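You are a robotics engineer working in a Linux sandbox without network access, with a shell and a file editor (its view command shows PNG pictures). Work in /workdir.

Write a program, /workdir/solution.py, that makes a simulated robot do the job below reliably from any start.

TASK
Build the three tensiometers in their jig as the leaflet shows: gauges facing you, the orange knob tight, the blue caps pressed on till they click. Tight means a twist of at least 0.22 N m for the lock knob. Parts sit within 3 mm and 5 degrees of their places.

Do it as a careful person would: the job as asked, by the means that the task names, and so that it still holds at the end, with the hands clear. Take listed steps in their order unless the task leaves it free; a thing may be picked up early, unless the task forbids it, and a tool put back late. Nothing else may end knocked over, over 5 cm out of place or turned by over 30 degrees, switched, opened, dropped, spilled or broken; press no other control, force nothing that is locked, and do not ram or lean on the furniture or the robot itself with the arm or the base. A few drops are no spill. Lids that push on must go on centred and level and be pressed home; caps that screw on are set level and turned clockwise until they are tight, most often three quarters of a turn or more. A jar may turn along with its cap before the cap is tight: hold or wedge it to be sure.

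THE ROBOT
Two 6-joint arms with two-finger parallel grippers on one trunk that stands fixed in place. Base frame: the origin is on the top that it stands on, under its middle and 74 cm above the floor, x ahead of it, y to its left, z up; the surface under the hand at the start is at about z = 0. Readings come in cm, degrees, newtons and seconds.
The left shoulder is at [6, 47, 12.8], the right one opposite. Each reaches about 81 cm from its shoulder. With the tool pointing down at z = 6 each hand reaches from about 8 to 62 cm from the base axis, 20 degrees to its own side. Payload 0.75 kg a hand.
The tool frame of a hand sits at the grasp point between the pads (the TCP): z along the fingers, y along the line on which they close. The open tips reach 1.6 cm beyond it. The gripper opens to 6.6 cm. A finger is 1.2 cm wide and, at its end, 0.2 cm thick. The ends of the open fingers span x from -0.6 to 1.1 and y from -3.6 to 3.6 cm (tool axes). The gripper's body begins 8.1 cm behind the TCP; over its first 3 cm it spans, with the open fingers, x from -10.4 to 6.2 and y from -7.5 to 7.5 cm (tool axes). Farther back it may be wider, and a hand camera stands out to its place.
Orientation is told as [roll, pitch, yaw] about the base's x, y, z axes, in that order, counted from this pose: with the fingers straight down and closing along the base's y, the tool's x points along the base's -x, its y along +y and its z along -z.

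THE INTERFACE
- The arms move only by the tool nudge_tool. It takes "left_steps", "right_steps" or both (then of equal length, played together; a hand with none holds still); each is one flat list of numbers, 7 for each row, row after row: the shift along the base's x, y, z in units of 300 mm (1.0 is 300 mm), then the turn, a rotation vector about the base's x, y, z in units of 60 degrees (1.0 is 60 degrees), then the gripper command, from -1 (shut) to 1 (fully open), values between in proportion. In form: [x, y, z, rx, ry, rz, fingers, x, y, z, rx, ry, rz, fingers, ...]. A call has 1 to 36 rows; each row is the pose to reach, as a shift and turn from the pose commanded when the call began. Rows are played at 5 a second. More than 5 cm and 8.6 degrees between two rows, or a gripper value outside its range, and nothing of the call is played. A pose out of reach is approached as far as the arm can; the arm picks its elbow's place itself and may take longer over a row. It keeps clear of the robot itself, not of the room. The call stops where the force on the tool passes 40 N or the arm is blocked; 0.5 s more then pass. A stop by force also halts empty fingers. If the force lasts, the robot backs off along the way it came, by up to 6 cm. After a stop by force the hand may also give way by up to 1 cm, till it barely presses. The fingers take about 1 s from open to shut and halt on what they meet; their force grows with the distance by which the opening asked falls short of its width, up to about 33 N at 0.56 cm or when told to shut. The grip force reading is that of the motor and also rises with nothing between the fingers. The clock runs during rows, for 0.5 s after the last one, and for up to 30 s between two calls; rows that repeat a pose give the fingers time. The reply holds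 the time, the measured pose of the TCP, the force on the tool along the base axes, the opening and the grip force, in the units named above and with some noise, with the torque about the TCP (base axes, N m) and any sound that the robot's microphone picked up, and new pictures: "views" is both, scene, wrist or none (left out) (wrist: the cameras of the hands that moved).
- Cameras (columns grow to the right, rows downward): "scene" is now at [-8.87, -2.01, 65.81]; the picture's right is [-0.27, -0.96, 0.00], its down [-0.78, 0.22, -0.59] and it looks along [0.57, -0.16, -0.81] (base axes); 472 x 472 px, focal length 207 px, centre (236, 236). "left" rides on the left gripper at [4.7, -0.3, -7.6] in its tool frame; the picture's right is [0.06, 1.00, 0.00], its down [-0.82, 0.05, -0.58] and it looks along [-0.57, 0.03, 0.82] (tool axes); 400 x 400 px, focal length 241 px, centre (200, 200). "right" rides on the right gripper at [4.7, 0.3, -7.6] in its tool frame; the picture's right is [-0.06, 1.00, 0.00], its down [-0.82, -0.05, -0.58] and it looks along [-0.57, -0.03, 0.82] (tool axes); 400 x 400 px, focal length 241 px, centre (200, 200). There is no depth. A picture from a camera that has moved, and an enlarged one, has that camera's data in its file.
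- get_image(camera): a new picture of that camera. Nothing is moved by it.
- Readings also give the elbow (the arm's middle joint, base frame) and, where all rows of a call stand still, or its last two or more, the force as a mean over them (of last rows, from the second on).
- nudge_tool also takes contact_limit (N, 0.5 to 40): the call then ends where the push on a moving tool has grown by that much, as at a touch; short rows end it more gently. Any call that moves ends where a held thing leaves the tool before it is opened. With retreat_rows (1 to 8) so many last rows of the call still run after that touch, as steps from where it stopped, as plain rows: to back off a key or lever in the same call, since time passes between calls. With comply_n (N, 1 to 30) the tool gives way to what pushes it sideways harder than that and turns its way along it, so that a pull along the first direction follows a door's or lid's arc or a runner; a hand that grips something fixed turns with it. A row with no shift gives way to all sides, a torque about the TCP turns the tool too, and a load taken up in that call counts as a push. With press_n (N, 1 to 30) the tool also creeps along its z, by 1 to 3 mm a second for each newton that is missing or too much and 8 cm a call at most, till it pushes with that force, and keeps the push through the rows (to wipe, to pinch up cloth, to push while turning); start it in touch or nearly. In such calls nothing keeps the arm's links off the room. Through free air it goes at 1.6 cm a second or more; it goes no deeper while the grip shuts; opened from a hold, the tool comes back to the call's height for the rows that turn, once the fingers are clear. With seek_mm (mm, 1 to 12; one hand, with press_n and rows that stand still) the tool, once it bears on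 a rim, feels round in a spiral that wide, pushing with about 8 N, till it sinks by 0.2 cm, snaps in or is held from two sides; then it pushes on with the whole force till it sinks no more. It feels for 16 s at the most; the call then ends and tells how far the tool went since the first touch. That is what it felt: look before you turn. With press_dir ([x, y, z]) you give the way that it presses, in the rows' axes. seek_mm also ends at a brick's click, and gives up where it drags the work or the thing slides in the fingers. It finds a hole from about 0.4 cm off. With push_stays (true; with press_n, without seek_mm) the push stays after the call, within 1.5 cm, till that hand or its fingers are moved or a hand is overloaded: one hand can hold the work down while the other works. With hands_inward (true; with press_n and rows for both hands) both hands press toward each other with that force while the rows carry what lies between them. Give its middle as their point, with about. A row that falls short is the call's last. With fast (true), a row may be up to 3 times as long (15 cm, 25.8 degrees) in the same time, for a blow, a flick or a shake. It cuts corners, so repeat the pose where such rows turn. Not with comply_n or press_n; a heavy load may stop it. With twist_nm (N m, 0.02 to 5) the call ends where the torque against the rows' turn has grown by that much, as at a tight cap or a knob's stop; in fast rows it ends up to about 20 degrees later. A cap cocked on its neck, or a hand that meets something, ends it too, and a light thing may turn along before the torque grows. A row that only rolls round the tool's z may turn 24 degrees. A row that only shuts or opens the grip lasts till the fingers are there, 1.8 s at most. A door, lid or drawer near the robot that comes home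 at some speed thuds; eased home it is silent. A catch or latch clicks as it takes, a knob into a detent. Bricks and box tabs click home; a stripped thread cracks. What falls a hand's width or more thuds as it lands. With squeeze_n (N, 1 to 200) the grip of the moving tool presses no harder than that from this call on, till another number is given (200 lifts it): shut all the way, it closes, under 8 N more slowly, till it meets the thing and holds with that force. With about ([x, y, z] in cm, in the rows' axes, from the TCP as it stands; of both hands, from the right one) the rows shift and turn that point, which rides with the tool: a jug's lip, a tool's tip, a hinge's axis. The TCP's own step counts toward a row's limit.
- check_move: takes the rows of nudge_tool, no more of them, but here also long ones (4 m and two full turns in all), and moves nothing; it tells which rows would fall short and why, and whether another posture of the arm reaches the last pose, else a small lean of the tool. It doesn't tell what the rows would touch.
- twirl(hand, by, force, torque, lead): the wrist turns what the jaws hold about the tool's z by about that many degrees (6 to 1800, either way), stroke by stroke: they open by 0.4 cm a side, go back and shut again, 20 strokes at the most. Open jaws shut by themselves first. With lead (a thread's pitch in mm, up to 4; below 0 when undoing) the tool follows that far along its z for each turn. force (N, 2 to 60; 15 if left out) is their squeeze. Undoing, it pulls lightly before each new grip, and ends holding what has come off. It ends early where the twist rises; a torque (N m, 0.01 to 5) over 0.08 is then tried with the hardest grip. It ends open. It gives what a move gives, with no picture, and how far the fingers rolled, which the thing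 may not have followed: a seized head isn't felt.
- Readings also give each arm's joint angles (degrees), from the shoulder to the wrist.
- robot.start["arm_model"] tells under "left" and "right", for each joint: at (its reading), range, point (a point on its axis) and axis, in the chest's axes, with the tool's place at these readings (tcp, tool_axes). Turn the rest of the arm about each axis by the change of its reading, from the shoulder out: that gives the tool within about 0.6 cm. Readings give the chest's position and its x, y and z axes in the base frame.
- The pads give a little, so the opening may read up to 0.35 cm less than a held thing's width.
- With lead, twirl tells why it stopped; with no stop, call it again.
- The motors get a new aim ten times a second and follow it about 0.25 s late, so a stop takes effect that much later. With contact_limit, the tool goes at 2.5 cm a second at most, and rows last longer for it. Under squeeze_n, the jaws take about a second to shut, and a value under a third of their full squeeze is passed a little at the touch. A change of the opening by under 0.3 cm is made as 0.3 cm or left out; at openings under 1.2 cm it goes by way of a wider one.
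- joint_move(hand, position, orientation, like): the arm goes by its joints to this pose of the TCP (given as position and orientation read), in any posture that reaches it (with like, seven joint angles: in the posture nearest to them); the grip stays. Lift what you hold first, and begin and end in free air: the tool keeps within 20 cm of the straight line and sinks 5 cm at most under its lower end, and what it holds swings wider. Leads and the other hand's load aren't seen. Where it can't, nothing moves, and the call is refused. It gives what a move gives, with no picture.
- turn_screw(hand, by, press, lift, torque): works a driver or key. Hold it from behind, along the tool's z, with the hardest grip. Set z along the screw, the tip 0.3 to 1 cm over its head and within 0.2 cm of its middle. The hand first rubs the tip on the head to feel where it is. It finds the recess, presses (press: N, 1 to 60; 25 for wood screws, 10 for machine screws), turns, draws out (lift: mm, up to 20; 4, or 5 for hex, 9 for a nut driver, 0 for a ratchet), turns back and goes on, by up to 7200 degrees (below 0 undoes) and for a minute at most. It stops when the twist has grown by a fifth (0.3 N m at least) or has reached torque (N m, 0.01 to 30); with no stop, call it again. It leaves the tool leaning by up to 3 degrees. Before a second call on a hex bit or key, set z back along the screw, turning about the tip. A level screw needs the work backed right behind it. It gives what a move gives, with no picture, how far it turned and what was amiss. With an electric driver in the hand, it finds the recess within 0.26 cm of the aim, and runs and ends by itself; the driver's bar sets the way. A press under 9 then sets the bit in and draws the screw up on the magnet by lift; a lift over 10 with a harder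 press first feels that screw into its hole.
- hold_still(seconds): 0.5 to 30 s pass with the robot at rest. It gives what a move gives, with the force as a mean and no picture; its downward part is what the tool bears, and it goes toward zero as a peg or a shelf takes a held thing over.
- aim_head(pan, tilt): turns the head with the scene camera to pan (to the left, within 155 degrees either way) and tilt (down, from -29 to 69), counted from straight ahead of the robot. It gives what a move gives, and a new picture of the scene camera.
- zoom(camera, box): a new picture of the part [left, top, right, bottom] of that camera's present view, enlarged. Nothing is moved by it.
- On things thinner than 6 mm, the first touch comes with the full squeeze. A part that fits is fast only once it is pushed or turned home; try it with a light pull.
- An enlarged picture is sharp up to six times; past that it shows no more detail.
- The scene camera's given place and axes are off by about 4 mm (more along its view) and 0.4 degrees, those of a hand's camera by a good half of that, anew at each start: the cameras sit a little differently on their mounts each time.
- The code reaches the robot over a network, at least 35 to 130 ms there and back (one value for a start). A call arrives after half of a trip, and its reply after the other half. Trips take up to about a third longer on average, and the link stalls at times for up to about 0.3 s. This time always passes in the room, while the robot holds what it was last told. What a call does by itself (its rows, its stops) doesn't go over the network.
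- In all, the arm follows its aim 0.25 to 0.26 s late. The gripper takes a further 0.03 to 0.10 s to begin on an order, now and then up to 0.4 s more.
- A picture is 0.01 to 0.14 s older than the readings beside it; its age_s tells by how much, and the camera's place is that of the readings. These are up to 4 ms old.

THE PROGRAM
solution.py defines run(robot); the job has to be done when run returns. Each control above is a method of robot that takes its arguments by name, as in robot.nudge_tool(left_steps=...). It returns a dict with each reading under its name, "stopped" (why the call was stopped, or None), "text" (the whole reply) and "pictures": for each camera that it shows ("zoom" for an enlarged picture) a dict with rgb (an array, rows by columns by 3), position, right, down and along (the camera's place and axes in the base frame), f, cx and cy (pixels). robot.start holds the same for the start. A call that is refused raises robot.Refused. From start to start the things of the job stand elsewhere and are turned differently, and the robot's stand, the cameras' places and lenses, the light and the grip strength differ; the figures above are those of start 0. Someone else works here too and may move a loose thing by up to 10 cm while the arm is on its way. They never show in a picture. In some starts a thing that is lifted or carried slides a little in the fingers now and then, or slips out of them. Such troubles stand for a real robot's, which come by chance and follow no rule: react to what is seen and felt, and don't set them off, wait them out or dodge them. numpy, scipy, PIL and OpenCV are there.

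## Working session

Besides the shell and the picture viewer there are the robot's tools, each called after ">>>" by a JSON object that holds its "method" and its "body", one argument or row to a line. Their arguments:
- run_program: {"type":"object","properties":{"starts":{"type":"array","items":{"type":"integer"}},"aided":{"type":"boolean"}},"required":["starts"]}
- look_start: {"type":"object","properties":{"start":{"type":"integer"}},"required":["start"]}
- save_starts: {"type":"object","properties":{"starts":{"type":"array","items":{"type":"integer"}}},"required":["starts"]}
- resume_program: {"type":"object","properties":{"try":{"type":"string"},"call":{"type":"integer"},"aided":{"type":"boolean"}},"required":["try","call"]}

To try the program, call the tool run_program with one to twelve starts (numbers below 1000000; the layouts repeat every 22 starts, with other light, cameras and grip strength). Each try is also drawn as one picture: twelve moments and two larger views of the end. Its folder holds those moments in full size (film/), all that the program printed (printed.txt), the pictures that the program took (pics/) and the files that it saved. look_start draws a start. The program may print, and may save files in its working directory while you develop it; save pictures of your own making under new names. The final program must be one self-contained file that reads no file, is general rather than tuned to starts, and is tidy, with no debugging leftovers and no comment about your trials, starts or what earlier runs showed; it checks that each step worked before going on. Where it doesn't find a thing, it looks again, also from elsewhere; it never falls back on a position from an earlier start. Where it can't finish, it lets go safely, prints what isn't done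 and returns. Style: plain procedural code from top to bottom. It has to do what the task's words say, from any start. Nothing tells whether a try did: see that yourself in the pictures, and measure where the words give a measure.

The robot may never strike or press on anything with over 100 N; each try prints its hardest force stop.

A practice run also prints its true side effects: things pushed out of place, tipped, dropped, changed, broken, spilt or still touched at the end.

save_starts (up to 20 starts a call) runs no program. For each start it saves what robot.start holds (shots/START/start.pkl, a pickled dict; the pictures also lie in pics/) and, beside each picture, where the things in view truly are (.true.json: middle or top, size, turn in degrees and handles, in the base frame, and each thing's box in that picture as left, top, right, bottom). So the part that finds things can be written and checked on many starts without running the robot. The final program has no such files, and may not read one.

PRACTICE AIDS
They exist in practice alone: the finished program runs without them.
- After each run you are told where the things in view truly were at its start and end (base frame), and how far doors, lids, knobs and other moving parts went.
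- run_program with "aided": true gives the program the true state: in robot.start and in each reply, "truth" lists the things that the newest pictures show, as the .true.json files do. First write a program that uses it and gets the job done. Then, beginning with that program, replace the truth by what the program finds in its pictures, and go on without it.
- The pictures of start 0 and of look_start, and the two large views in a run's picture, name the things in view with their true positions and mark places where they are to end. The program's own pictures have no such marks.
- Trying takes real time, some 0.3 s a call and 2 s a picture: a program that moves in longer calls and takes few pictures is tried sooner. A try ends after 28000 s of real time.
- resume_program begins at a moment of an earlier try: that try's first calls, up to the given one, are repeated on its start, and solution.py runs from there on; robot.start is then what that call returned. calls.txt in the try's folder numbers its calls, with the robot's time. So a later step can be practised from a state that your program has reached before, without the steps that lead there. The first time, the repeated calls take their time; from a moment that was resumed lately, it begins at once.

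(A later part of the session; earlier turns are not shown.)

```bash
cd /workdir && cat src/f_*.py src/g_*.py
```

```text
# ---------------------------------------------------------------- moving

SOFTNESS = np.array([0.155, 0.155, 0.15, 0.52, 0.4, 0.5]) * DEG   # a joint's give for each N m
FRICTION = np.array([0.26, 0.25, 0.36, 0.14, 0.12, 0.22]) * DEG   # a joint's lag without load
DRAG = np.array([0, 0.05, 0, 0.05, 0.05, 0]) * DEG                # its further lag for each N m
USUAL_MISS = np.array([0.5, 0.5, 0.5, 1, 1, 1]) * DEG             # how far a free joint may end from its goal
PAD = np.array([0.33, 0, 0.8])                                    # the middle of the pads in the tool's frame
FINGER_SKIN, PALM_SKIN = skin(finger_shape(0, 1), 0.9), skin(PALM + HAND_CAMERA, 1.5)
FOREARM_SKIN = skin([rod(3.5, -16, 2)], 2.5)


def command_for(hand, joints, push=0):
    """The command that holds the joints so against weight and friction, and pushes down with this force."""
    arm, frames, weight = arms[hand], chain(hand, joints), weight_torques(hand, joints)
    force = -Z * push / 100
    pushing = np.r_[force, np.cross(apply(frames[6], PAD), force)] @ twists(frames)
    return joints + SOFTNESS * (pushing - weight) + arm['way'] * (FRICTION + DRAG * np.abs(weight))


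def row_to(hand, command):
    step = difference(chain(hand, command)[6], chain(hand, arms[hand]['aim'])[6])
    return [*step[:3] / 30, *step[3:] / (60 * DEG), arms[hand]['grip']]


def send(hand, commands, **options):
    """Plays joint commands as rows, with more rows where two lie far apart. False if the arm did not follow."""
    arm, fine = arms[hand], []
    for before, after in zip([arm['aim']] + commands, commands):
        step = difference(chain(hand, after)[6], chain(hand, before)[6])
        fine += list(np.linspace(before, after, 2 + int(max(norm(step[:3]) / 4.5, norm(step[3:]) / (8 * DEG))))[1:])
    for first in range(0, len(fine), 36):
        rows = [float(number) for command in fine[first:first + 36] for number in row_to(hand, command)]
        try:
            reply = note(link['robot'].nudge_tool(**{hand + '_steps': rows}, **options))
        except link['robot'].Refused:
            return False
        arm['aim'] = fine[first:first + 36][-1]
        if reply['stopped'] or 'out of reach' in reply['text']:
            arm['way'] = np.zeros(6)
            arm['aim'] = command_for(hand, arm['joints'])
            return False
    return True


def follow(hand, path, push=None, in_the_open=False, **options):
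    """Leads the joints along a path of readings. Without a push, a miss at its end tells where the command truly
    lies; a large miss is believed only in the open, for elsewhere the hand may have met something."""
    arm = arms[hand]
    anchor, commands = arm['joints'], []
    for joints in path:
        moving = np.abs(joints - anchor) > 0.05 * DEG
        arm['way'], anchor = np.where(moving, np.sign(joints - anchor), arm['way']), np.where(moving, joints, anchor)
        commands.append(command_for(hand, anchor, push or 0))
    followed = send(hand, commands, **options)
    if followed and push is None:
        miss = arm['joints'] - anchor
        small = miss.clip(-USUAL_MISS, USUAL_MISS)
        arm['aim'] = arm['aim'] + small / 2 + in_the_open * (miss - small)
    return followed


def straight(hand, start, goal, pace):
    """The joint readings along a straight way of the tool, pace cm apart."""
    step = difference(goal, start)
    count = 1 + int(max(norm(step[:3]) / pace, norm(step[3:]) / (5 * DEG)))
    return [joints_to_read(hand, displaced(start, step * (index + 1) / count)) for index in range(count)]


def swing(hand, start, goal):
    """The joint readings along a way that is straight in the joints."""
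    fine = np.linspace(start, goal, 13)
    tools = [chain(hand, joints)[6] for joints in fine]
    steps = np.array([difference(b, a) for a, b in zip(tools, tools[1:])])
    rows = max(norm(steps[:, :3]).max() / 3.2, norm(steps[:, 3:]).max() / (6.5 * DEG), np.abs(fine[1] - start).max() / (9 * DEG))
    return list(np.linspace(start, goal, 2 + int(12 * rows))[1:])


def in_range(joints, slack=0.0):
    return (joints > JOINT_LOW - slack).all() and (joints < JOINT_HIGH + slack).all()


def is_playable(hand, path):
    steps = np.diff([arms[hand]['joints']] + path, axis=0)
    return all(in_range(joints, DEG) for joints in path) and np.abs(steps).max() < 25 * DEG


def move(hand, goal, pace=0.7, push=None, **options):
    path = straight(hand, pose(hand), goal, pace)
    return is_playable(hand, path) and follow(hand, path + path[-1:], push, **options)


def settle(hand, goal, point, tolerance):
    """Moves till a point of the tool's frame is this near to where the goal puts it, or till the hand is held up."""
    miss = np.zeros(3)
    for _ in range(8):
        if not move(hand, goal):
            return False
        before, miss = miss, apply(pose(hand), point) - apply(goal, point)
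        held_up = norm(miss) > 0.9 or miss[2] > max(0.15, before[2] - 0.02) and before[2] > 0.15
        if held_up or norm(miss[:2]) < tolerance and abs(miss[2]) < 0.15:
            break
    return norm(miss) < 0.35


def set_fingers(hand, opening):
    arms[hand]['grip'] = float(np.clip(opening / 3.3 - 1, -1, 1))
    send(hand, [arms[hand]['aim']] * 2)


def load_of(hand):
    return next((name for name, node in world.items() if node['parent'] == hand and node['shape']), None)


def other(hand):
    return HANDS[1 - HANDS.index(hand)]


def guards():
    """The room round the robot's own body that the arms refuse to enter, in the form of obstacles."""
    return [(MAST_GUARD, np.eye(4), 50)] + [(FOOT_GUARD, shift(*-arm['shoulder']), 20) for arm in arms.values()]


def obstacles(hand, but=()):
    """The shapes of all that this hand should keep off, each with the way into its frame and its reach."""
    found = [(node['shape'], inv(pose(name))) for name, node in world.items()
             if node['shape'] and name not in but and name not in riders(hand) and is_known(name)]
    found += [(arm_shape(other(hand), arms[other(hand)]['joints']), np.eye(4))] * (other(hand) not in but)
    return [(shape, back, reach_of(shape)) for shape, back in found]


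def reach_of(shape):
    """How far a shape reaches from its origin."""
    return max(norm(solid['corners']).max() if 'planes' in solid else
               norm(solid['base'][:3, 3]) + np.hypot(solid['radius'], np.abs(solid['span']).max()) for solid in shape)


def hand_points(opening):
    """Points on the outside of a hand with this opening, in the tool's frame."""
    finger = FINGER_SKIN + Y * opening / 2
    return np.vstack([finger, finger * (1, -1, 1), PALM_SKIN])


def forearm_points(hand, T):
    """Points on the wrist's end of the forearm when the tool is at T."""
    return apply(chain(hand, joints_to_read(hand, T))[3], FOREARM_SKIN)


def clearance(points, things, table=True):
    """How far the points keep from the table and the things."""
    least = points[:, 2].min() if table else 3.0
    for shape, back, reach in things:
        own = apply(back, points)
        near = norm(own) < reach + 3
        if near.any():
            least = min(least, distance_to(shape, own[near]).min())
    return least


def strain(hand, T):
    """A cost for a pose of the tool that grows near the joints' limits, a stretched elbow and a straight wrist."""
    joints = joints_to_read(hand, T)
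    if not in_range(joints) or joints[2] < 22 * DEG:
        return np.inf
    margins = np.minimum(joints - JOINT_LOW, JOINT_HIGH - joints)
    lacks = np.r_[55 * DEG - joints[2], 35 * DEG - joints[4], joints[4] - 112 * DEG,
                  15 * DEG - margins[[1, 3, 5]], 15 * DEG - 8 * margins[0]].clip(0)
    return ((lacks / (12 * DEG)) ** 2).sum() + 0.15 * joints[3] ** 2 + 0.05 * joints[5] ** 2


def above(T, height):
    """A pose of the tool this much higher, and farther out where the hand would come too near the robot's body."""
    T = shift(z=height) @ T
    for shape, back, _ in guards():
        outward = apply(back, T[:3, 3]) * (1, 1, 0)
        while distance_to(shape, apply(back @ T, hand_points(4.5))).min() < 1.2:
            T = shift(*0.3 * outward / norm(outward)) @ T
    return T


def is_allowed(hand, T):
    """Asks the robot whether it can come down to a pose, and a little nearer still, if that lies close to its body."""
    if clearance(apply(T, hand_points(6.6)), guards(), table=False) > 2.5:
        return True
    body = min((np.zeros(3), arms[hand]['shoulder']), key=lambda point: norm(point - T[:3, 3]))
    inward = (body - T[:3, 3]) * (1, 1, 0)
    way = [joints_to_read(hand, stop) for stop in (raised(hand, above(T, 3), 22), above(T, 3), shift(*0.3 * inward / norm(inward)) @ T)]
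    way.insert(0, (arms[hand]['joints'] + way[0]) / 2)
    rows = [float(number) for joints in way for number in row_to(hand, command_for(hand, joints))]
    return 'short' not in link['robot'].check_move(**{hand + '_steps': rows})['text']


def raised(hand, T, height):
    """The tool's pose lifted to a height, drawn in and unbent as far as the arm needs for that."""
    if T[2, 3] >= height:
        return T
    T = shift(z=height - T[2, 3]) @ T
    inward = (arms[hand]['shoulder'] - chain(hand, joints_for(hand, T))[4][:3, 3]) * (1, 1, 0)
    for _ in range(20):
        if joints_to_read(hand, T)[2] < 25 * DEG:
            T = shift(*inward / norm(inward)) @ T
    return tool_at(hand, joints_to_read(hand, T).clip(JOINT_LOW, JOINT_HIGH))


def travel(hand, goal):
    """Takes the hand to a pose by the lowest way that is clear."""
    if norm(difference(above(pose(hand), 0), pose(hand))) > 0.5:
        move(hand, above(pose(hand), 0), push=0)
    start, things, load = pose(hand), obstacles(hand), load_of(hand)
    own = points = hand_points(arms[hand]['opening'])
    if load:
        points = np.vstack([own, apply(world[load]['local'], skin(world[load]['shape'], 1.2))])

    def room_at(T):
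        return min(clearance(np.vstack([apply(T, points), forearm_points(hand, T)]), things),
                   clearance(apply(T, own), guards(), table=False) + 0.5)

    best, best_lack = None, np.inf
    for height in (0, 12, 16, 20, 24, 28, 32, 37):
        up, over = raised(hand, start, height), raised(hand, goal, height)
        legs = (straight(hand, start, up, 2.0), swing(hand, joints_to_read(hand, up), joints_to_read(hand, over)),
                straight(hand, over, goal, 1.8))
        if is_playable(hand, sum(legs, [])):
            rising, crossing, sinking = (min(room_at(tool_at(hand, joints)) for joints in leg) for leg in legs)
            lack = max(2 * (min(room_at(start), 0.6) - rising), 2.3 - crossing, 3 * (min(room_at(goal), 0.7) - sinking))
            if lack < best_lack - 0.1:
                best, best_lack = sum(legs, []), lack
            if lack < 0.3:
                break
    return best_lack < 1.2 and follow(hand, best + best[-1:] * 2, in_the_open=True)


def park(hand):
    """Takes the hand up and aside, out of the pictures and out of the other arm's way."""
    goal = shift(*arms[hand]['shoulder'] * (1, 1, 0)) @ shift(23, 0, 29) @ pointing(0, 10 * DEG)
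    return norm(difference(goal, pose(hand))[:3]) < 5 or travel(hand, goal)


# ---------------------------------------------------------------- the parts and how to hold them

def grips(width, centres, headings, leans, best_lean, short=0.0, dislike=0.0):
    """Poses of the tool in a part's frame, with the pads at these centres or short of them.
    Each has a cost for being far from the best lean and from the first centre."""
    return [dict(pose=shift(*centre) @ pointing(heading * DEG, lean * DEG) @ shift(*-PAD - Z * short), width=width,
                 cost=dislike + abs(lean - best_lean) / 40 + norm(np.subtract(centre, centres[0])) / 6)
            for centre in centres for heading in headings for lean in leans]


def round_grips(width, heights, leans, best_lean, middles):
    """Grips on a round part: for it standing, for it lying, and for only shifting it."""
    centres = np.outer(heights, Z)
    return (grips(width, centres, [0], leans, best_lean) + grips(width, centres, [0], (45, 57, 68, -45, -57), 57, 0.3, 3)
            + grips(width, np.outer(middles, Z), [0], (90, 70, 110, -90, -70, -110, 130, -130), 90, 0.4, MAKESHIFT))


MAKESHIFT = 30   # a grip of this cost or more only serves to lay a part down anew
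ALL_ROUND = [frame(Z * angle * DEG) for angle in range(0, 360, 15)]
LYING = [frame(Y * np.pi / 2), frame(Y * np.pi / 2) @ frame(Z * np.pi)]
UPSIDE_DOWN = frame(Y * np.pi)

# entry: how high over its seat a part first meets what takes it; lift: how far up it is free of its holder;
# push: the force that seats it; stands: how high over its seat it stays till it is turned home;
# turns: the turns that leave it looking the same; rests: how it can be laid down; falls: how else it may land.
DEFAULTS = dict(lift=3.0, stands=0.0, turns=ALL_ROUND, skews=[0], spins=[0], rests=LYING, falls=[UPRIGHT])
KINDS = {
    'tip': dict(DEFAULTS, entry=3.0, push=7, grips=round_grips(2.2, [4.4], (15, 30, 45, 57), 45, (3.2, 1.5))),
    **{colour: dict(DEFAULTS, entry=1.5, push=8, grips=round_grips(2.2, heights, (15, 30, 45, 57, 68), 35, (length / 2, 1.5)))
       for (colour, length), heights in zip(SHAFT_LENGTH.items(), ((4.5, 6.3), (4.5, 6.3, 8.3), (4.5, 6.3, 8.3, 10.3)))},
    'bar': dict(DEFAULTS, entry=7.6, lift=2.0, push=8, turns=ALL_ROUND[::12], skews=(0, -4, 4, -8, 8), rests=[UPRIGHT], falls=[],
                grips=grips(4.0, [(0, 0, 1.25)], [90], (-18, -9, 0, 9, 18), 0)
                + grips(4.0, [(0, y, 1.25) for y in (-3.5, 3.5)], [90], (-18, 0, 18), 0, dislike=5)
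                + grips(4.0, [(0, y, 1.25) for y in (7, -7, 11, -11)], [90], (-18, 0, 18), 0, dislike=MAKESHIFT)),
    'knob': dict(DEFAULTS, entry=1.35, lift=2.0, push=3, stands=0.5, skews=(0, -6, 6), rests=[UPRIGHT] + LYING,
                 falls=[UPSIDE_DOWN, frame(Y * 50 * DEG)],
                 grips=round_grips(2.9, [1.6], range(-30, 46, 15), 15, [1.4]) + grips(2.9, [Z * 1.3], [0], [-22], 15, 0.4, 2)),
    'head': dict(DEFAULTS, entry=1.6, push=5, turns=[UPRIGHT], spins=(0, -30, 30, -60, 60, -90, 90),
                 rests=[frame(X * np.pi / 2), frame(-X * np.pi / 2), frame(-Y * np.pi / 2)], falls=[UPRIGHT, frame(Y * np.pi / 2)],
                 grips=[grip for grip in grips(3.0, [Z * 3.5], (0, -15, 15, 180, 165, 195, 150, 210), range(-60, 61, 15), 15)
                        if distance_to(HEAD[2:], apply(grip['pose'], hand_points(2.85))).min() > 0.45]
                 + grips(5.0, [(-1, 0, 3.0)], (90, -90), (45, 57, 68, -45, -57), 50, dislike=4)
                 + grips(5.0, [(-1, 0, 2.7)], (90, -90), (90, 70, 110, -90, -70, -110), 90, dislike=MAKESHIFT)
                 + grips(3.0, [Z * 2.7], [180], (90, 110, -90), 90, dislike=MAKESHIFT)),
    'cap': dict(DEFAULTS, entry=0.95, lift=2.0, push=22, skews=(0, -6, 6), rests=[UPRIGHT] + LYING, falls=[UPSIDE_DOWN],
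                grips=round_grips(2.4, [1.35], range(-30, 46, 15), 25, [0.9]) + grips(2.4, [Z], [0], [-22], 25, 0.4, 2)),
}


def kind_of(name):
    return next(KINDS[word] for word in name.split() if word in KINDS)


def opening_for(width):
    return min(6.6, width + 1.8)


def list_seats():
    """Each part, in the leaflet's order, with the thing that takes it and its place on that thing."""
    seats = {f'tip {index}': ('jig', (0, y, PLATE_TOP)) for index, y in enumerate(STATIONS.values())}
    seats.update({f'{colour} shaft': (f'tip {index}', (0, 0, 5.0)) for index, colour in enumerate(STATIONS)})
    seats.update(bar=('jig', (0, 0, POST_TOP)), knob=('jig', (0, -POST_Y, POST_TOP + BAR_THICKNESS)))
    seats.update({f'head {index}': (f'{colour} shaft', (0, 0, SHAFT_LENGTH[colour] - 1.6)) for index, colour in enumerate(STATIONS)})
    seats.update({f'cap {index}': (f'head {index}', (0, 0, 4.5)) for index in range(3)})
    return seats


SEATS = list_seats()


def seat_of(name):
    base, at = SEATS[name]
    return frame(Z * yaw_of(pose('jig')), apply(pose(base), at))


def height_of(name):
    return pose(name)[2, 3] - seat_of(name)[2, 3]


def is_seated(name):
    miss = pose(name)[:3, 3] - seat_of(name)[:3, 3]
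    return norm(miss[:2]) < 0.5 and -0.3 < miss[2] < kind_of(name)['stands'] + 0.25 and tilt_of(pose(name)) < 7 * DEG


# ---------------------------------------------------------------- planning

def pose_cost(hand, T, width, rise, things):
    """What speaks against working at this pose of the tool and coming to it from above."""
    if T[2, 2] > -0.3:
        return np.inf
    high = shift(z=rise) @ T
    cost = strain(hand, T) + strain(hand, high) / 2
    if cost > 30 or np.abs(joints_to_read(hand, high) - joints_to_read(hand, T)).max() > 70 * DEG:
        return np.inf
    points = np.vstack([apply(T, hand_points(opening_for(width))), forearm_points(hand, T)])
    for height in (0, rise / 2, rise):
        room = clearance(points + Z * height, things)
        if room < 0.1:
            return np.inf
        cost += (max(0, 1.8 - room) / 1.1) ** 2
    points = (points + Z * np.arange(rise + 2, 24, 2)[:, None, None]).reshape(-1, 3)
    room = clearance(points[points[:, 2] < TALLEST + 2.2], things, table=False)
    return cost + (max(0, 2.2 - room) / 0.6) ** 2 if room > 0.6 else np.inf


def hover_height(name, T):
    """How far above T the tool is clear of a part's top."""
    return max(3.0, extent(name)[:, 2].max() + 2.5 - T[2, 3])


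def skewed(T, angle_deg):
    """A grip leant to one finger's side; the part will line up with the pads as they shut."""
    pads = apply(T, PAD)
    return shift(*pads + Z * abs(angle_deg) / 28) @ frame(np.cross(Z, T[:3, 1]) * angle_deg * DEG) @ shift(*-pads) @ T


def best_take(hand, name, grip, most, jitter):
    """The cost and the pose, in the part's frame, of the best way round to take it with a grip; None over the most."""
    kind, place, things, options = kind_of(name), pose(name), obstacles(hand, [other(hand)]) + guards(), []
    top = extent(name)[:, 2].max()
    for turn in kind['turns']:
        for skew in kind['skews'] if tilt_of(place) < 20 * DEG else [0]:
            T = place @ turn @ skewed(grip['pose'], skew)
            cost = pose_cost(hand, T, grip['width'], max(3.0, top + 2.5 - T[2, 3]), things)
            options.append((cost + abs(skew) / 3 + jitter * link['random'].random(), T))
    for cost, T in sorted(options, key=lambda option: option[0]):
        if cost < most and is_allowed(hand, T):
            return cost, inv(place) @ T


def plan_grip(name, jitter=0.0):
    """Chooses the hand, how it takes a part, how it holds it and how far turned it sets it. Jitter varies the choice."""
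    kind, seat, best, best_cost = kind_of(name), seat_of(name), None, MAKESHIFT
    for hand in HANDS:
        things = obstacles(hand, [other(hand), name])
        for grip in sorted(kind['grips'], key=lambda grip: grip['cost']):
            if grip['cost'] >= best_cost:
                break
            options = [(pose_cost(hand, seat @ frame(Z * spin * DEG) @ turn @ grip['pose'], grip['width'], kind['entry'] + 1.5, things)
                        + np.sqrt(abs(spin)) / 2 + jitter * link['random'].random(), turn @ grip['pose'], spin * DEG)
                       for turn in kind['turns'] for spin in ([0] if is_seated(name) else kind['spins'])]
            cost, hold, spin = min(options, key=lambda option: option[0])
            cost += grip['cost'] + 0.4 * (hand != link['worker'])
            taken = cost < best_cost and best_take(hand, name, grip, best_cost - cost, jitter)
            if taken:
                best, best_cost = dict(name=name, hand=hand, take=taken[1], hold=hold, spin=spin, width=grip['width']), cost + taken[0]
    return best


def free_places(hand, name, hold, width):
    """Poses in which a part that is held so can be laid on the table, the best first."""
    whole, things, options = skin(world[name]['shape'], 1.0), obstacles(hand, [other(hand), name]) + guards(), []
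    for rest in kind_of(name)['rests']:
        rest = resting(name, rest, 0) @ frame(Z * np.arctan2(hold[0, 1], hold[1, 1]) * is_round(name))
        if (rest @ hold)[2, 2] > -0.5 or abs((rest @ hold)[2, 1]) > 0.2:
            continue
        for x, y, yaw in np.mgrid[13:44:5, -52:37:8, 0:360:30].reshape(3, -1).T:
            place = frame(Z * yaw * DEG, (x, y, 0)) @ shift(*apply(rest, whole.mean(0)) * (-1, -1, 0)) @ rest
            cost = pose_cost(hand, place @ hold, width, 4, things)
            room = cost < 10 and clearance(apply(place, whole), things, table=False)
            if room > 1.5:
                options.append((cost + 3 - room + norm(place[:2, 3] - pose(name)[:2, 3]) / 20 + tilt_of(rest)
                                + abs(y - seat_of(name)[1, 3]) / 30, place))
    return [place for _, place in sorted(options, key=lambda option: option[0])]


def good_place(name, places):
    """One of these places from where a part can be taken straight to its seat."""
    node, before = world[name], dict(world[name])
    for index in (0, 1, 2, 4, 7, 12, 20, 35, 60, 100):
        if index < len(places):
            node.update(parent=None, local=places[index])
            plan = plan_grip(name)
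            node.update(before)
            if plan:
                return places[index]


def plan_relay(name, jitter):
    """Chooses how to take a part that can't go straight to its seat, and a better place for it."""
    options = [(taken[0] + grip['cost'] % MAKESHIFT, taken[1], hand, grip) for hand in HANDS for grip in kind_of(name)['grips']
               if (taken := best_take(hand, name, grip, MAKESHIFT, jitter))]
    for _, take, hand, grip in sorted(options, key=lambda option: option[0])[:12]:
        place = good_place(name, free_places(hand, name, grip['pose'], grip['width']))
        if place is not None:
            return dict(name=name, hand=hand, take=take, hold=grip['pose'], place=place, width=grip['width'])


def plan_for(name, jitter):
    """Plans the next move of a part. Where a spare one like it is easier to get, that takes over its name."""
    for spare in [name] + [twin for twin in SEATS if world[twin]['shape'] is world[name]['shape'] and twin > name]:
        world[name], world[spare] = world[spare], world[name]
        plan = is_known(name) and plan_grip(name, jitter)
        if plan:
            return plan
        world[name], world[spare] = world[spare], world[name]
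    return is_known(name) and plan_relay(name, jitter)
```

```bash
cd /workdir && cat src/h_*.py
```

```text
# ---------------------------------------------------------------- looking

FIXTURES = ('jig', 'shaft board', 'gauge board')


def parts():
    return [name for name in FIXTURES + tuple(SEATS) if is_known(name)]


def extent(name, margin=0.0):
    """Points that enclose a thing, with a margin."""
    points = skin(world[name]['shape'], 3)
    return apply(pose(name), block(points.min(0) - margin, points.max(0) + margin)['corners'])


def around(point, size):
    return block(np.subtract(point, size), np.add(point, size))['corners']


def notice_slide(view, hand, name):
    """Moves a held part in the model if the view shows that it has slid down in the fingers."""
    options = []
    for slide in (0, 0.6, 1.2, 1.8):
        T = shift(z=-slide) @ pose(name)
        axes = adjoint(inv(T) @ pose(hand) @ shift(*PAD))
        found = match(view, name, T, axes @ np.diag([0.25, 0.08, 0.25, DEG, 5 * DEG, DEG]) ** 2 @ axes.T)
        if found and agrees(found, 0.3):
            options.append((found['fit'] * min(1, found['colour'] + 0.3) - 0.05 * (slide > 0), slide, moved(T, found['step'])))
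    _, slide, T = max(options, key=lambda option: option[0], default=(0, 0, None))
    if slide and norm(difference(T, pose(name))[:3]) > 0.45:
        world[name]['local'] = inv(pose(hand)) @ T
        loosen_in_hand(hand, name, 0.25, 4)


def look(camera, names, points=None):
    """Takes a picture and tracks these things in it."""
    view = snap(camera, box_round(camera, points))
    if camera in HANDS and load_of(camera):
        notice_slide(view, camera, load_of(camera))
    return {name: track(view, name) for name in names}


def survey():
    """Parks the arms and takes enlarged pictures of the whole mat from the head."""
    for hand in HANDS:
        park(hand)
    return [snap('scene', box) for box in link['boxes']]


def nearest_hand(point):
    return min(HANDS, key=lambda hand: norm(point - arms[hand]['shoulder']))


def take_vantage(hand, target, distance, heading_deg):
    """Brings a hand's camera to look at a point, about this far off and about from this side.
    The elbow stays over the table, for a wall may stand at its left end."""
    set_fingers(hand, 6.6)
    things, points = obstacles(hand), hand_points(6.6)
    toward = target - arms[hand]['shoulder']
    options = []
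    for turn, lean, farther in np.mgrid[-90:91:15, 0:46:15, 0:13:4].reshape(3, -1).T:
        R = pointing(np.arctan2(toward[1], toward[0]) + (heading_deg + turn) * DEG, lean * DEG)
        T = shift(*target - apply(R @ arms[hand]['mount'], np.array([0, -0.3, 0.95]) * (distance + farther))) @ R
        if chain(hand, joints_to_read(hand, T))[2][1, 3] < arms['left']['shoulder'][1] + 4:
            options.append((strain(hand, T) + abs(turn) / 30 + abs(lean - 15) / 40 + farther / 4, T))
    for cost, T in sorted(options, key=lambda option: option[0])[:60]:
        eye = (T @ arms[hand]['mount'])[:3, 3]
        if cost < 20 and clearance(apply(T, points), things + guards()) > 2.9 and clearance(np.linspace(eye, target, 12)[:8], things) > 1:
            return travel(hand, T)
    return False


def search_by_hand(name):
    """Pictures of the table from the hands' cameras, one after the other, beginning where a thing was last seen."""
    last = world[name].get('last seen', np.zeros(3))
    for target in sorted(np.mgrid[16:45:26, -60:31:22, 0:1].reshape(3, -1).T, key=lambda spot: norm(spot - last)):
        hand = nearest_hand(target)
        park(other(hand))
        if take_vantage(hand, target, 28, 0):
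            yield snap(hand)


def close_view(name):
    """A picture of a part from the nearer hand; None if that can't get there."""
    spot = extent(name).mean(0)
    hand = nearest_hand(spot)
    park(other(hand))
    if take_vantage(hand, spot, 30 if name == 'bar' else 19, 0):
        return snap(hand, box_round(hand, extent(name, 11 if name == 'knob' else 3)))


def find_again(name, views):
    """Finds a thing that has gone from its place. A part may have tumbled, and is looked at from near."""
    if name not in SEATS:
        return find(name, views)
    ways, deviations = kind_of(name)['rests'] + kind_of(name)['falls'], spread(0.3, 0.3, 6, 6)
    rests = [resting(name, way, level) for way in ways for level in (0, BOARD_TOP, POST_TOP + BAR_THICKNESS)]
    eye, middle = pose(views[0]['camera'])[:3, 3], skin(coloured(name, 0), 0.7).mean(0)
    found = search_for(name, views, rests, 10)
    for _ in range(3):
        if not found:
            break
        T = best_of(found)[0]
        put(name, None, T, deviations)
        view = close_view(name)
        poses = [T] + [guess for rest in rests for guess in turned_about(name, rest, eye, apply(T, middle))]
        nearer = sightings(view, name, poses, 10) if view else forget(name)
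        if nearer and adopt(name, *best_of(nearer), deviations):
            return True
        found = [one for one in found if norm(apply(one[1], middle) - apply(T, middle)) > 3]
    return False


def turns_up_at(name, places, views):
    """Whether a part shows in one of these places, each a parent and a pose in it."""
    for parent, local in places:
        put(name, parent, local, spread(0.15, 0.4, 4, 10 * (not is_round(name))))
        if track(max(views, key=lambda view: len(visible_edges(view, name, pose(name))[0])), name, least=0.6):
            view = close_view(name)
            if not view or track(view, name, least=0.6):
                return True
    forget(name)
    return False


def recover(name, views, changes):
    """Looks for a lost thing on its way into its seat, wherever the table has changed, and where it last stood."""
    if name in SEATS and 'last seen' in world[name] and norm((world[name]['last seen'] - seat_of(name)[:3, 3])[:2]) < 3:
        heights = np.linspace(0, kind_of(name)['entry'], 2 + int(kind_of(name)['entry']))
        turns_up_at(name, [('jig', inv(pose('jig')) @ seat_of(name) @ shift(z=height)) for height in heights], views)
    return is_known(name) or find_again(name, changes) or 'home' in world[name] and turns_up_at(name, [world[name]['home']], views)


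def locate(name):
    """Looks over the table again, and finds anew a part and whatever loose thing is no longer where it was."""
    views = survey()
    things = [thing for thing in FIXTURES[1:] + tuple(SEATS) if thing == name or world[thing]['parent'] is None]
    for thing in filter(is_known, things):
        seen = [track(view, thing) for view in views]
        if False in seen and True not in seen:
            lose(thing)
    changes = [with_changes(view, first) for view, first in zip(views, link['first survey'])]
    for thing in things:
        if not is_known(thing):
            recover(thing, views, changes)
    return is_known(name) or find_again(name, views) or any(find_again(name, [view]) for view in search_by_hand(name))


def get_bearings():
    """Finds every thing and learns how the arms and the cameras truly sit. False if there is no jig to be seen."""
    picture = note(link['robot'].aim_head(pan=-20, tilt=57))['pictures']['scene']
    put('scene camera', None, camera_reading(picture), spread(0.3, 0.55, 0.4, 0.4))
    link['boxes'] = [box_round('scene', block((3, y - 21, 0), (47, y + 21, 8))['corners']) for y in (17, -17, -50)]
    views = link['first survey'] = survey()
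    whole = snap('scene')
    learn_mat(whole)
    list_things()
    for name in FIXTURES + ('bar', 'knob', 'cap 0', 'cap 1', 'cap 2'):
        find(name, views)
    for view in views:
        for name in parts():
            track(view, name)
    mark_leaflet(whole)
    for hand in HANDS:
        for opening in (6.6, 2.0):
            set_fingers(hand, opening)
            view = snap(hand)
            track(view, hand)
        learn_mat(view)
    for name in FIXTURES:
        if not is_known(name) and not any(find(name, [view]) for view in search_by_hand(name)):
            return False
    for hand in HANDS[::-1]:
        park(other(hand))
        for heading in (-60, 0, 60):
            if take_vantage(hand, apply(pose('jig'), (0, 0, 4)), 26, heading):
                look(hand, parts())
    return True


# ---------------------------------------------------------------- taking and setting a part

def root_of(name):
    return name if world[name]['parent'] is None else root_of(world[name]['parent'])


def holds(hand, width):
    return abs(arms[hand]['opening'] - width + 0.15) < 0.4


def loosen_in_hand(hand, name, slide, swivel_deg):
    """Takes in that a part may have slid along the pads and swivelled between them."""
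    loosen(name, np.array([slide, 0.02, slide, 0.3 * DEG, swivel_deg * DEG, 0.3 * DEG]), pose(hand) @ shift(*PAD))


def take(plan):
    """Looks at a part from above and from near, and grips it. False if it is not in the hand then."""
    hand, name, root = plan['hand'], plan['name'], root_of(plan['name'])
    link['worker'] = hand
    park(other(hand))
    set_fingers(hand, opening_for(plan['width']))
    if not travel(hand, above(pose(name) @ plan['take'], hover_height(name, pose(name) @ plan['take']))):
        return False
    if root != 'jig':
        loosen_on_table(root, 0.3, 2)
    seen = look(hand, riders(root), extent(root, 2))
    if not seen[name] or not move(hand, above(pose(name) @ plan['take'], 1.5), 1.2):
        return False
    if not look(hand, [root] + [name] * (name != root), extent(name, 2))[name]:
        return False
    if not settle(hand, pose(name) @ plan['take'], PAD, 0.1):
        return False
    set_fingers(hand, 0)
    if not holds(hand, plan['width']):
        set_fingers(hand, opening_for(plan['width']))
        return False
    world[name]['home'] = world[name]['parent'], world[name]['local']
    put(name, hand, inv(plan['hold']), np.zeros(6))
    loosen(name, spread(0.14, 0.12, 2.5, 2.5), pose(hand) @ shift(*PAD))
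    return True


def lift(plan, height):
    """Raises a held part. False if it has left the fingers."""
    move(plan['hand'], above(pose(plan['hand']), height), 0.5, push=0)
    return holds(plan['hand'], plan['width'])


def lead_of(name, height):
    """The point of a part that has to be right at this height over its seat, and where it has to be.
    On the bar it is the hole for the next shaft or stud."""
    if name == 'bar':
        pins = [(y, apply(pose(colour + ' shaft'), Z * SHAFT_LENGTH[colour])) for colour, y in reversed(STATIONS.items())]
        for y, top in pins + [(y, apply(pose('jig'), (0, y, top))) for y, top in STUDS]:
            if top[2] < seat_of(name)[2, 3] + height + 0.7:
                return Y * y, top
    return np.zeros(3), seat_of(name)[:3, 3]


def tool_for(plan, height):
    """The tool's pose that holds a part at this height over its seat."""
    goal = seat_of(plan['name']) @ frame(Z * plan['spin'], Z * height)
    point, target = lead_of(plan['name'], height)
    return shift(*(target - apply(goal, point))[:2].clip(-0.5, 0.5) + plan['aside']) @ goal @ inv(world[plan['name']]['local'])


def line_up(plan, entry):
    """Looks at a held part and at its seat, and brings it just over the height at which it enters."""
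    hand, name = plan['hand'], plan['name']
    bases = [rider for rider in riders('jig')[1:] if rider == SEATS[name][0] or name == 'bar' and 'shaft' in rider]
    for base in bases:
        loosen(base, spread(0.08, 0.03, 1, 1))
    names = ['jig'] + bases + [name]
    loosen_in_hand(hand, name, 0.2, 4)
    both = np.vstack([extent(name, 1), around(apply(seat_of(name), Z * entry), 2.5)])
    seen = [look(hand, names, both)[name], look('scene', names, np.vstack([both, around(seat_of(name)[:3, 3], 5)]))[name]]
    if not any(seen) or not settle(hand, tool_for(plan, entry + 0.9), world[name]['local'][:3, 3], 0.3):
        return False
    loosen_in_hand(hand, name, 0.05, 1)
    look(hand, names, None if name == 'bar' else around(apply(seat_of(name), Z * (entry + 1.2)), 2.8))
    return settle(hand, tool_for(plan, entry + 0.3), apply(world[name]['local'], lead_of(name, entry + 0.3)[0]), 0.06)


def lower(plan):
    """Lowers a held part step by step, pushing harder where it is held up. Gives the height at which it stays."""
    hand, name, kind = plan['hand'], plan['name'], kind_of(plan['name'])
    push, floor = 0, -0.15 if 'cap' in name else 0.06
    for _ in range(45):
        height = height_of(name)
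        step = 0.35 if kind['entry'] - height < 0.5 or name == 'bar' else 0.6
        if not move(hand, tool_for(plan, max(height - step, floor - 0.2)), 0.15, push) or not holds(hand, plan['width']):
            break
        if height_of(name) < floor or 'cap' in name and link['snapped']:
            break
        if height_of(name) < height - 0.12:
            push = max(0, push - 2) if push < 10 else push
        elif push >= kind['push']:
            break
        else:
            push = min(kind['push'], push + 2.5 + push / 3)
    height = height_of(name)
    follow(hand, [arms[hand]['joints']] * 3, push=0)
    return height


def even_out(hand, name):
    """Sets a seated shaft upright over its socket, and the bar to the back of its play, against the gauges' droop."""
    if 'shaft' in name:
        miss = apply(pose('jig'), Y * STATIONS[name.split()[0]]) - pose(name)[:3, 3]
        if norm(miss[:2]) > 0.1:
            move(hand, shift(*miss[:2].clip(-0.3, 0.3)) @ pose(hand), push=0)
    if name == 'bar':
        move(hand, shift(0.25) @ pose(hand), push=0)
        for colour, y in STATIONS.items():
            put(colour + ' shaft', 'jig', shift(0, y, PLATE_TOP + 5), spread(0.08, 0.04, 0.7, 0))


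def let_go(plan, parent):
    """Opens the fingers and rises clear of a part."""
    hand, name = plan['hand'], plan['name']
    attach(name, parent)
    loosen(name, spread(0.1, 0.3, 2, 2))
    set_fingers(hand, opening_for(plan['width']))
    move(hand, above(pose(hand), min(4.0, hover_height(name, pose(hand)))), 1.0)


def check(hand, name):
    """Looks at a part that was let go, from the hand and from the head. True if it shows in its seat."""
    seen = [look(hand, ['jig', name], extent(name, 2))[name], look('scene', ['jig', name], extent(name, 5))[name]]
    return any(seen) and is_seated(name)


FEELERS = 0.15 * np.array([(0, 0), (0, 0), (0, 0), (1, 0), (-1, 0), (0, 1), (0, -1), (0, 0)])


def insert(plan):
    """Brings a held part to its seat and lets it go there; where it is held up, it is lined up again, then tried a
    little aside. False if it is lost or does not go in."""
    hand, name, kind = plan['hand'], plan['name'], kind_of(plan['name'])
    entry, plan['aside'] = kind['entry'], np.zeros(2)
    if not travel(hand, tool_for(plan, entry + 2.7)):
        return False
    for plan['aside'] in FEELERS:
        if not holds(hand, plan['width']):
            return False
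        if not line_up(plan, entry):
            loosen_in_hand(hand, name, 0.4, 8)
            continue
        height = lower(plan)
        if height < kind['stands'] + 0.3 and holds(hand, plan['width']):
            even_out(hand, name)
            let_go(plan, 'jig')
            return True
        entry = min(kind['entry'], height + 0.4) if name == 'bar' else entry
        lift(plan, entry + 1.2 - height)
    return False


def lay_down(plan):
    """Frees the hand: lays its part on a free place of the table, or notes that the part has slipped out."""
    hand, name = plan['hand'], plan['name']
    set_fingers(hand, 0)
    if arms[hand]['opening'] < 0.5:
        return lose(name)
    parent, local = world[name]['home']
    places = [plan['place']] if 'place' in plan else free_places(hand, name, plan['hold'], plan['width'])
    for place in [good_place(name, places), *places[:3], pose(parent) @ local @ plan['take'] @ inv(plan['hold'])]:
        if place is not None and travel(hand, shift(z=3.5) @ place @ plan['hold']):
            loosen_in_hand(hand, name, 0.3, 6)
            look(hand, [name], extent(name, 1))
            move(hand, shift(z=0.1) @ place @ inv(world[name]['local']), 0.4, push=0)
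            break
        set_fingers(hand, 0)
        if arms[hand]['opening'] < 0.5:
            return lose(name)
    else:
        move(hand, shift(z=-extent(name)[:, 2].min()) @ pose(hand), 0.4, push=0, contact_limit=10)
    let_go(plan, None)
    look(hand, [name], extent(name, 3))


def turn_over(name):
    """Takes a fallen shaft to lie the other way round: its ends look alike, but only one goes on the tip."""
    put(name, None, pose(name) @ shift(z=SHAFT_LENGTH[name.split()[0]]) @ UPSIDE_DOWN, spread(0.2, 0.2, 2, 2))


def fit(name):
    """Takes a part to its seat, and begins anew where something goes wrong."""
    link['snapped'], misses = False, 0
    for attempt in range(8):
        if misses % 3 == 2 and is_known(name):
            lose(name)
        if (attempt or not is_known(name)) and not locate(name) and attempt > 1:
            break
        if is_seated(name):
            return True
        plan = plan_for(name, min(attempt, 3))
        misses = 0 if plan and take(plan) else misses + 1
        if misses:
            continue
        if lift(plan, kind_of(name)['lift'] + 0.5) and 'place' not in plan and insert(plan) and check(plan['hand'], name):
            return True
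        if load_of(plan['hand']):
            lay_down(plan)
            if 'shaft' in name and 'place' not in plan and 'last seen' in world[name] and is_known(name):
                turn_over(name)
    return is_seated(name)


# ---------------------------------------------------------------- the knob, the gauges and the caps

def tighten():
    """Turns the knob in quarter turns that keep the fingers off the green shaft, till two grips in a row meet the full twist."""
    def grip(heading_deg):
        return shift(z=height_of('knob') + 2.3) @ seat_of('knob') @ pointing(heading_deg * DEG, 0)

    _, hand, heading = min((sum(strain(hand, grip(heading - back)) for back in (0, 45, 90)), hand, heading)
                           for hand in HANDS for heading in (135, -45))
    park(other(hand))
    set_fingers(hand, 3.9)
    if not travel(hand, shift(z=2.5) @ grip(heading)):
        return False
    held_up = tight = False
    for stroke in range(36):
        if stroke % 4 == 0 or held_up:
            put('knob', 'jig', shift(0, -POST_Y, (inv(pose('jig')) @ pose('knob'))[2, 3]), spread(0.02, 0.12, 0.5, 5))
            look(hand, ['jig', 'bar', 'knob'], extent('knob', 2))
        if not settle(hand, grip(heading), Z, 0.1):
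            break
        set_fingers(hand, 0)
        if not holds(hand, 2.9):
            break
        start = arms[hand]['joints']
        angles = np.arange(1, 31) * (1.5 if held_up else 3) * DEG
        follow(hand, [start + np.eye(6)[5] * angle for angle in angles], push=2, twist_nm=0.32 if held_up else 0.3)
        twisted = 'torque' in (link['reply']['stopped'] or '')
        tight, held_up = held_up and twisted and height_of('knob') < 0.15, twisted
        set_fingers(hand, 3.9)
        if tight:
            break
    set_fingers(hand, 3.9)
    move(hand, shift(z=3) @ pose(hand), 1.0)
    loosen('knob', spread(0.02, 0.12, 0.5, 5))
    return check(hand, 'knob') and tight and height_of('knob') < 0.15


def turn_of(name):
    return yaw_of(inv(seat_of(name)) @ pose(name))


def straighten(name):
    """Turns a seated gauge till it faces the front."""
    for attempt in range(3):
        plan = abs(turn_of(name)) > 1.8 * DEG and plan_grip(name, attempt)
        if not plan:
            break
        hand = plan['hand']
        if take(plan):
            look(hand, [name], extent(name, 1))
            move(hand, pose(name) @ frame(-Z * turn_of(name)) @ inv(world[name]['local']), push=0)
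            let_go(plan, 'jig')
        check(hand, name)
    return is_seated(name) and abs(turn_of(name)) < 4 * DEG


def press_home(name):
    """Presses a cap with the shut fingertips till it snaps, unless it has done so already."""
    hand = link['worker']
    if link['snapped']:
        return True
    tips = shift(-0.35, 0, -1.7)
    options = [shift(*apply(pose(name), Z * 1.8)) @ pointing(heading * DEG, lean * DEG) @ tips for heading in range(0, 360, 30) for lean in (0, 10, 20)]
    goal = min(options, key=lambda T: strain(hand, shift(z=2) @ T) + 3 * tilt_of(T @ pointing(0, 0)))
    set_fingers(hand, 0.8)
    if travel(hand, shift(z=1.5) @ goal) and settle(hand, shift(z=0.4) @ goal, Z * 1.7, 0.1):
        for push in (0, 8, 15, 21, 26, 31):
            if link['snapped'] or not move(hand, shift(z=-0.3) @ goal, 0.15, push):
                break
        move(hand, shift(z=3) @ goal, 0.5, push=0)
    set_fingers(hand, 4.2)
    loosen(name, spread(0.1, 0.15, 2, 2))
    return check(hand, name) and link['snapped']


def finish(name):
    """Does what a part needs once it is in its seat."""
    return tighten() if name == 'knob' else straighten(name) if 'head' in name else 'cap' not in name or press_home(name)


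def build():
    """Goes through the leaflet. Gives what is left undone."""
    names = list(SEATS)
    if not get_bearings():
        return names
    for index, name in enumerate(names):
        if not any(fit(name) and finish(name) for _ in range(2)):
            return names[index:]
    for hand in HANDS:
        park(hand)
    for name in names[8:]:
        loosen(name, spread(0.05, 0.03, 1, 2))
    look('scene', ['jig'] + names[3:], extent('jig', 9))
    return [name for name in names[8:11] if not straighten(name)]


def run(robot):
    begin(robot)
    undone = build()
    for hand in HANDS:
        park(hand)
    print('Not done: ' + ', '.join(undone) if undone else 'The three tensiometers are built.')
```

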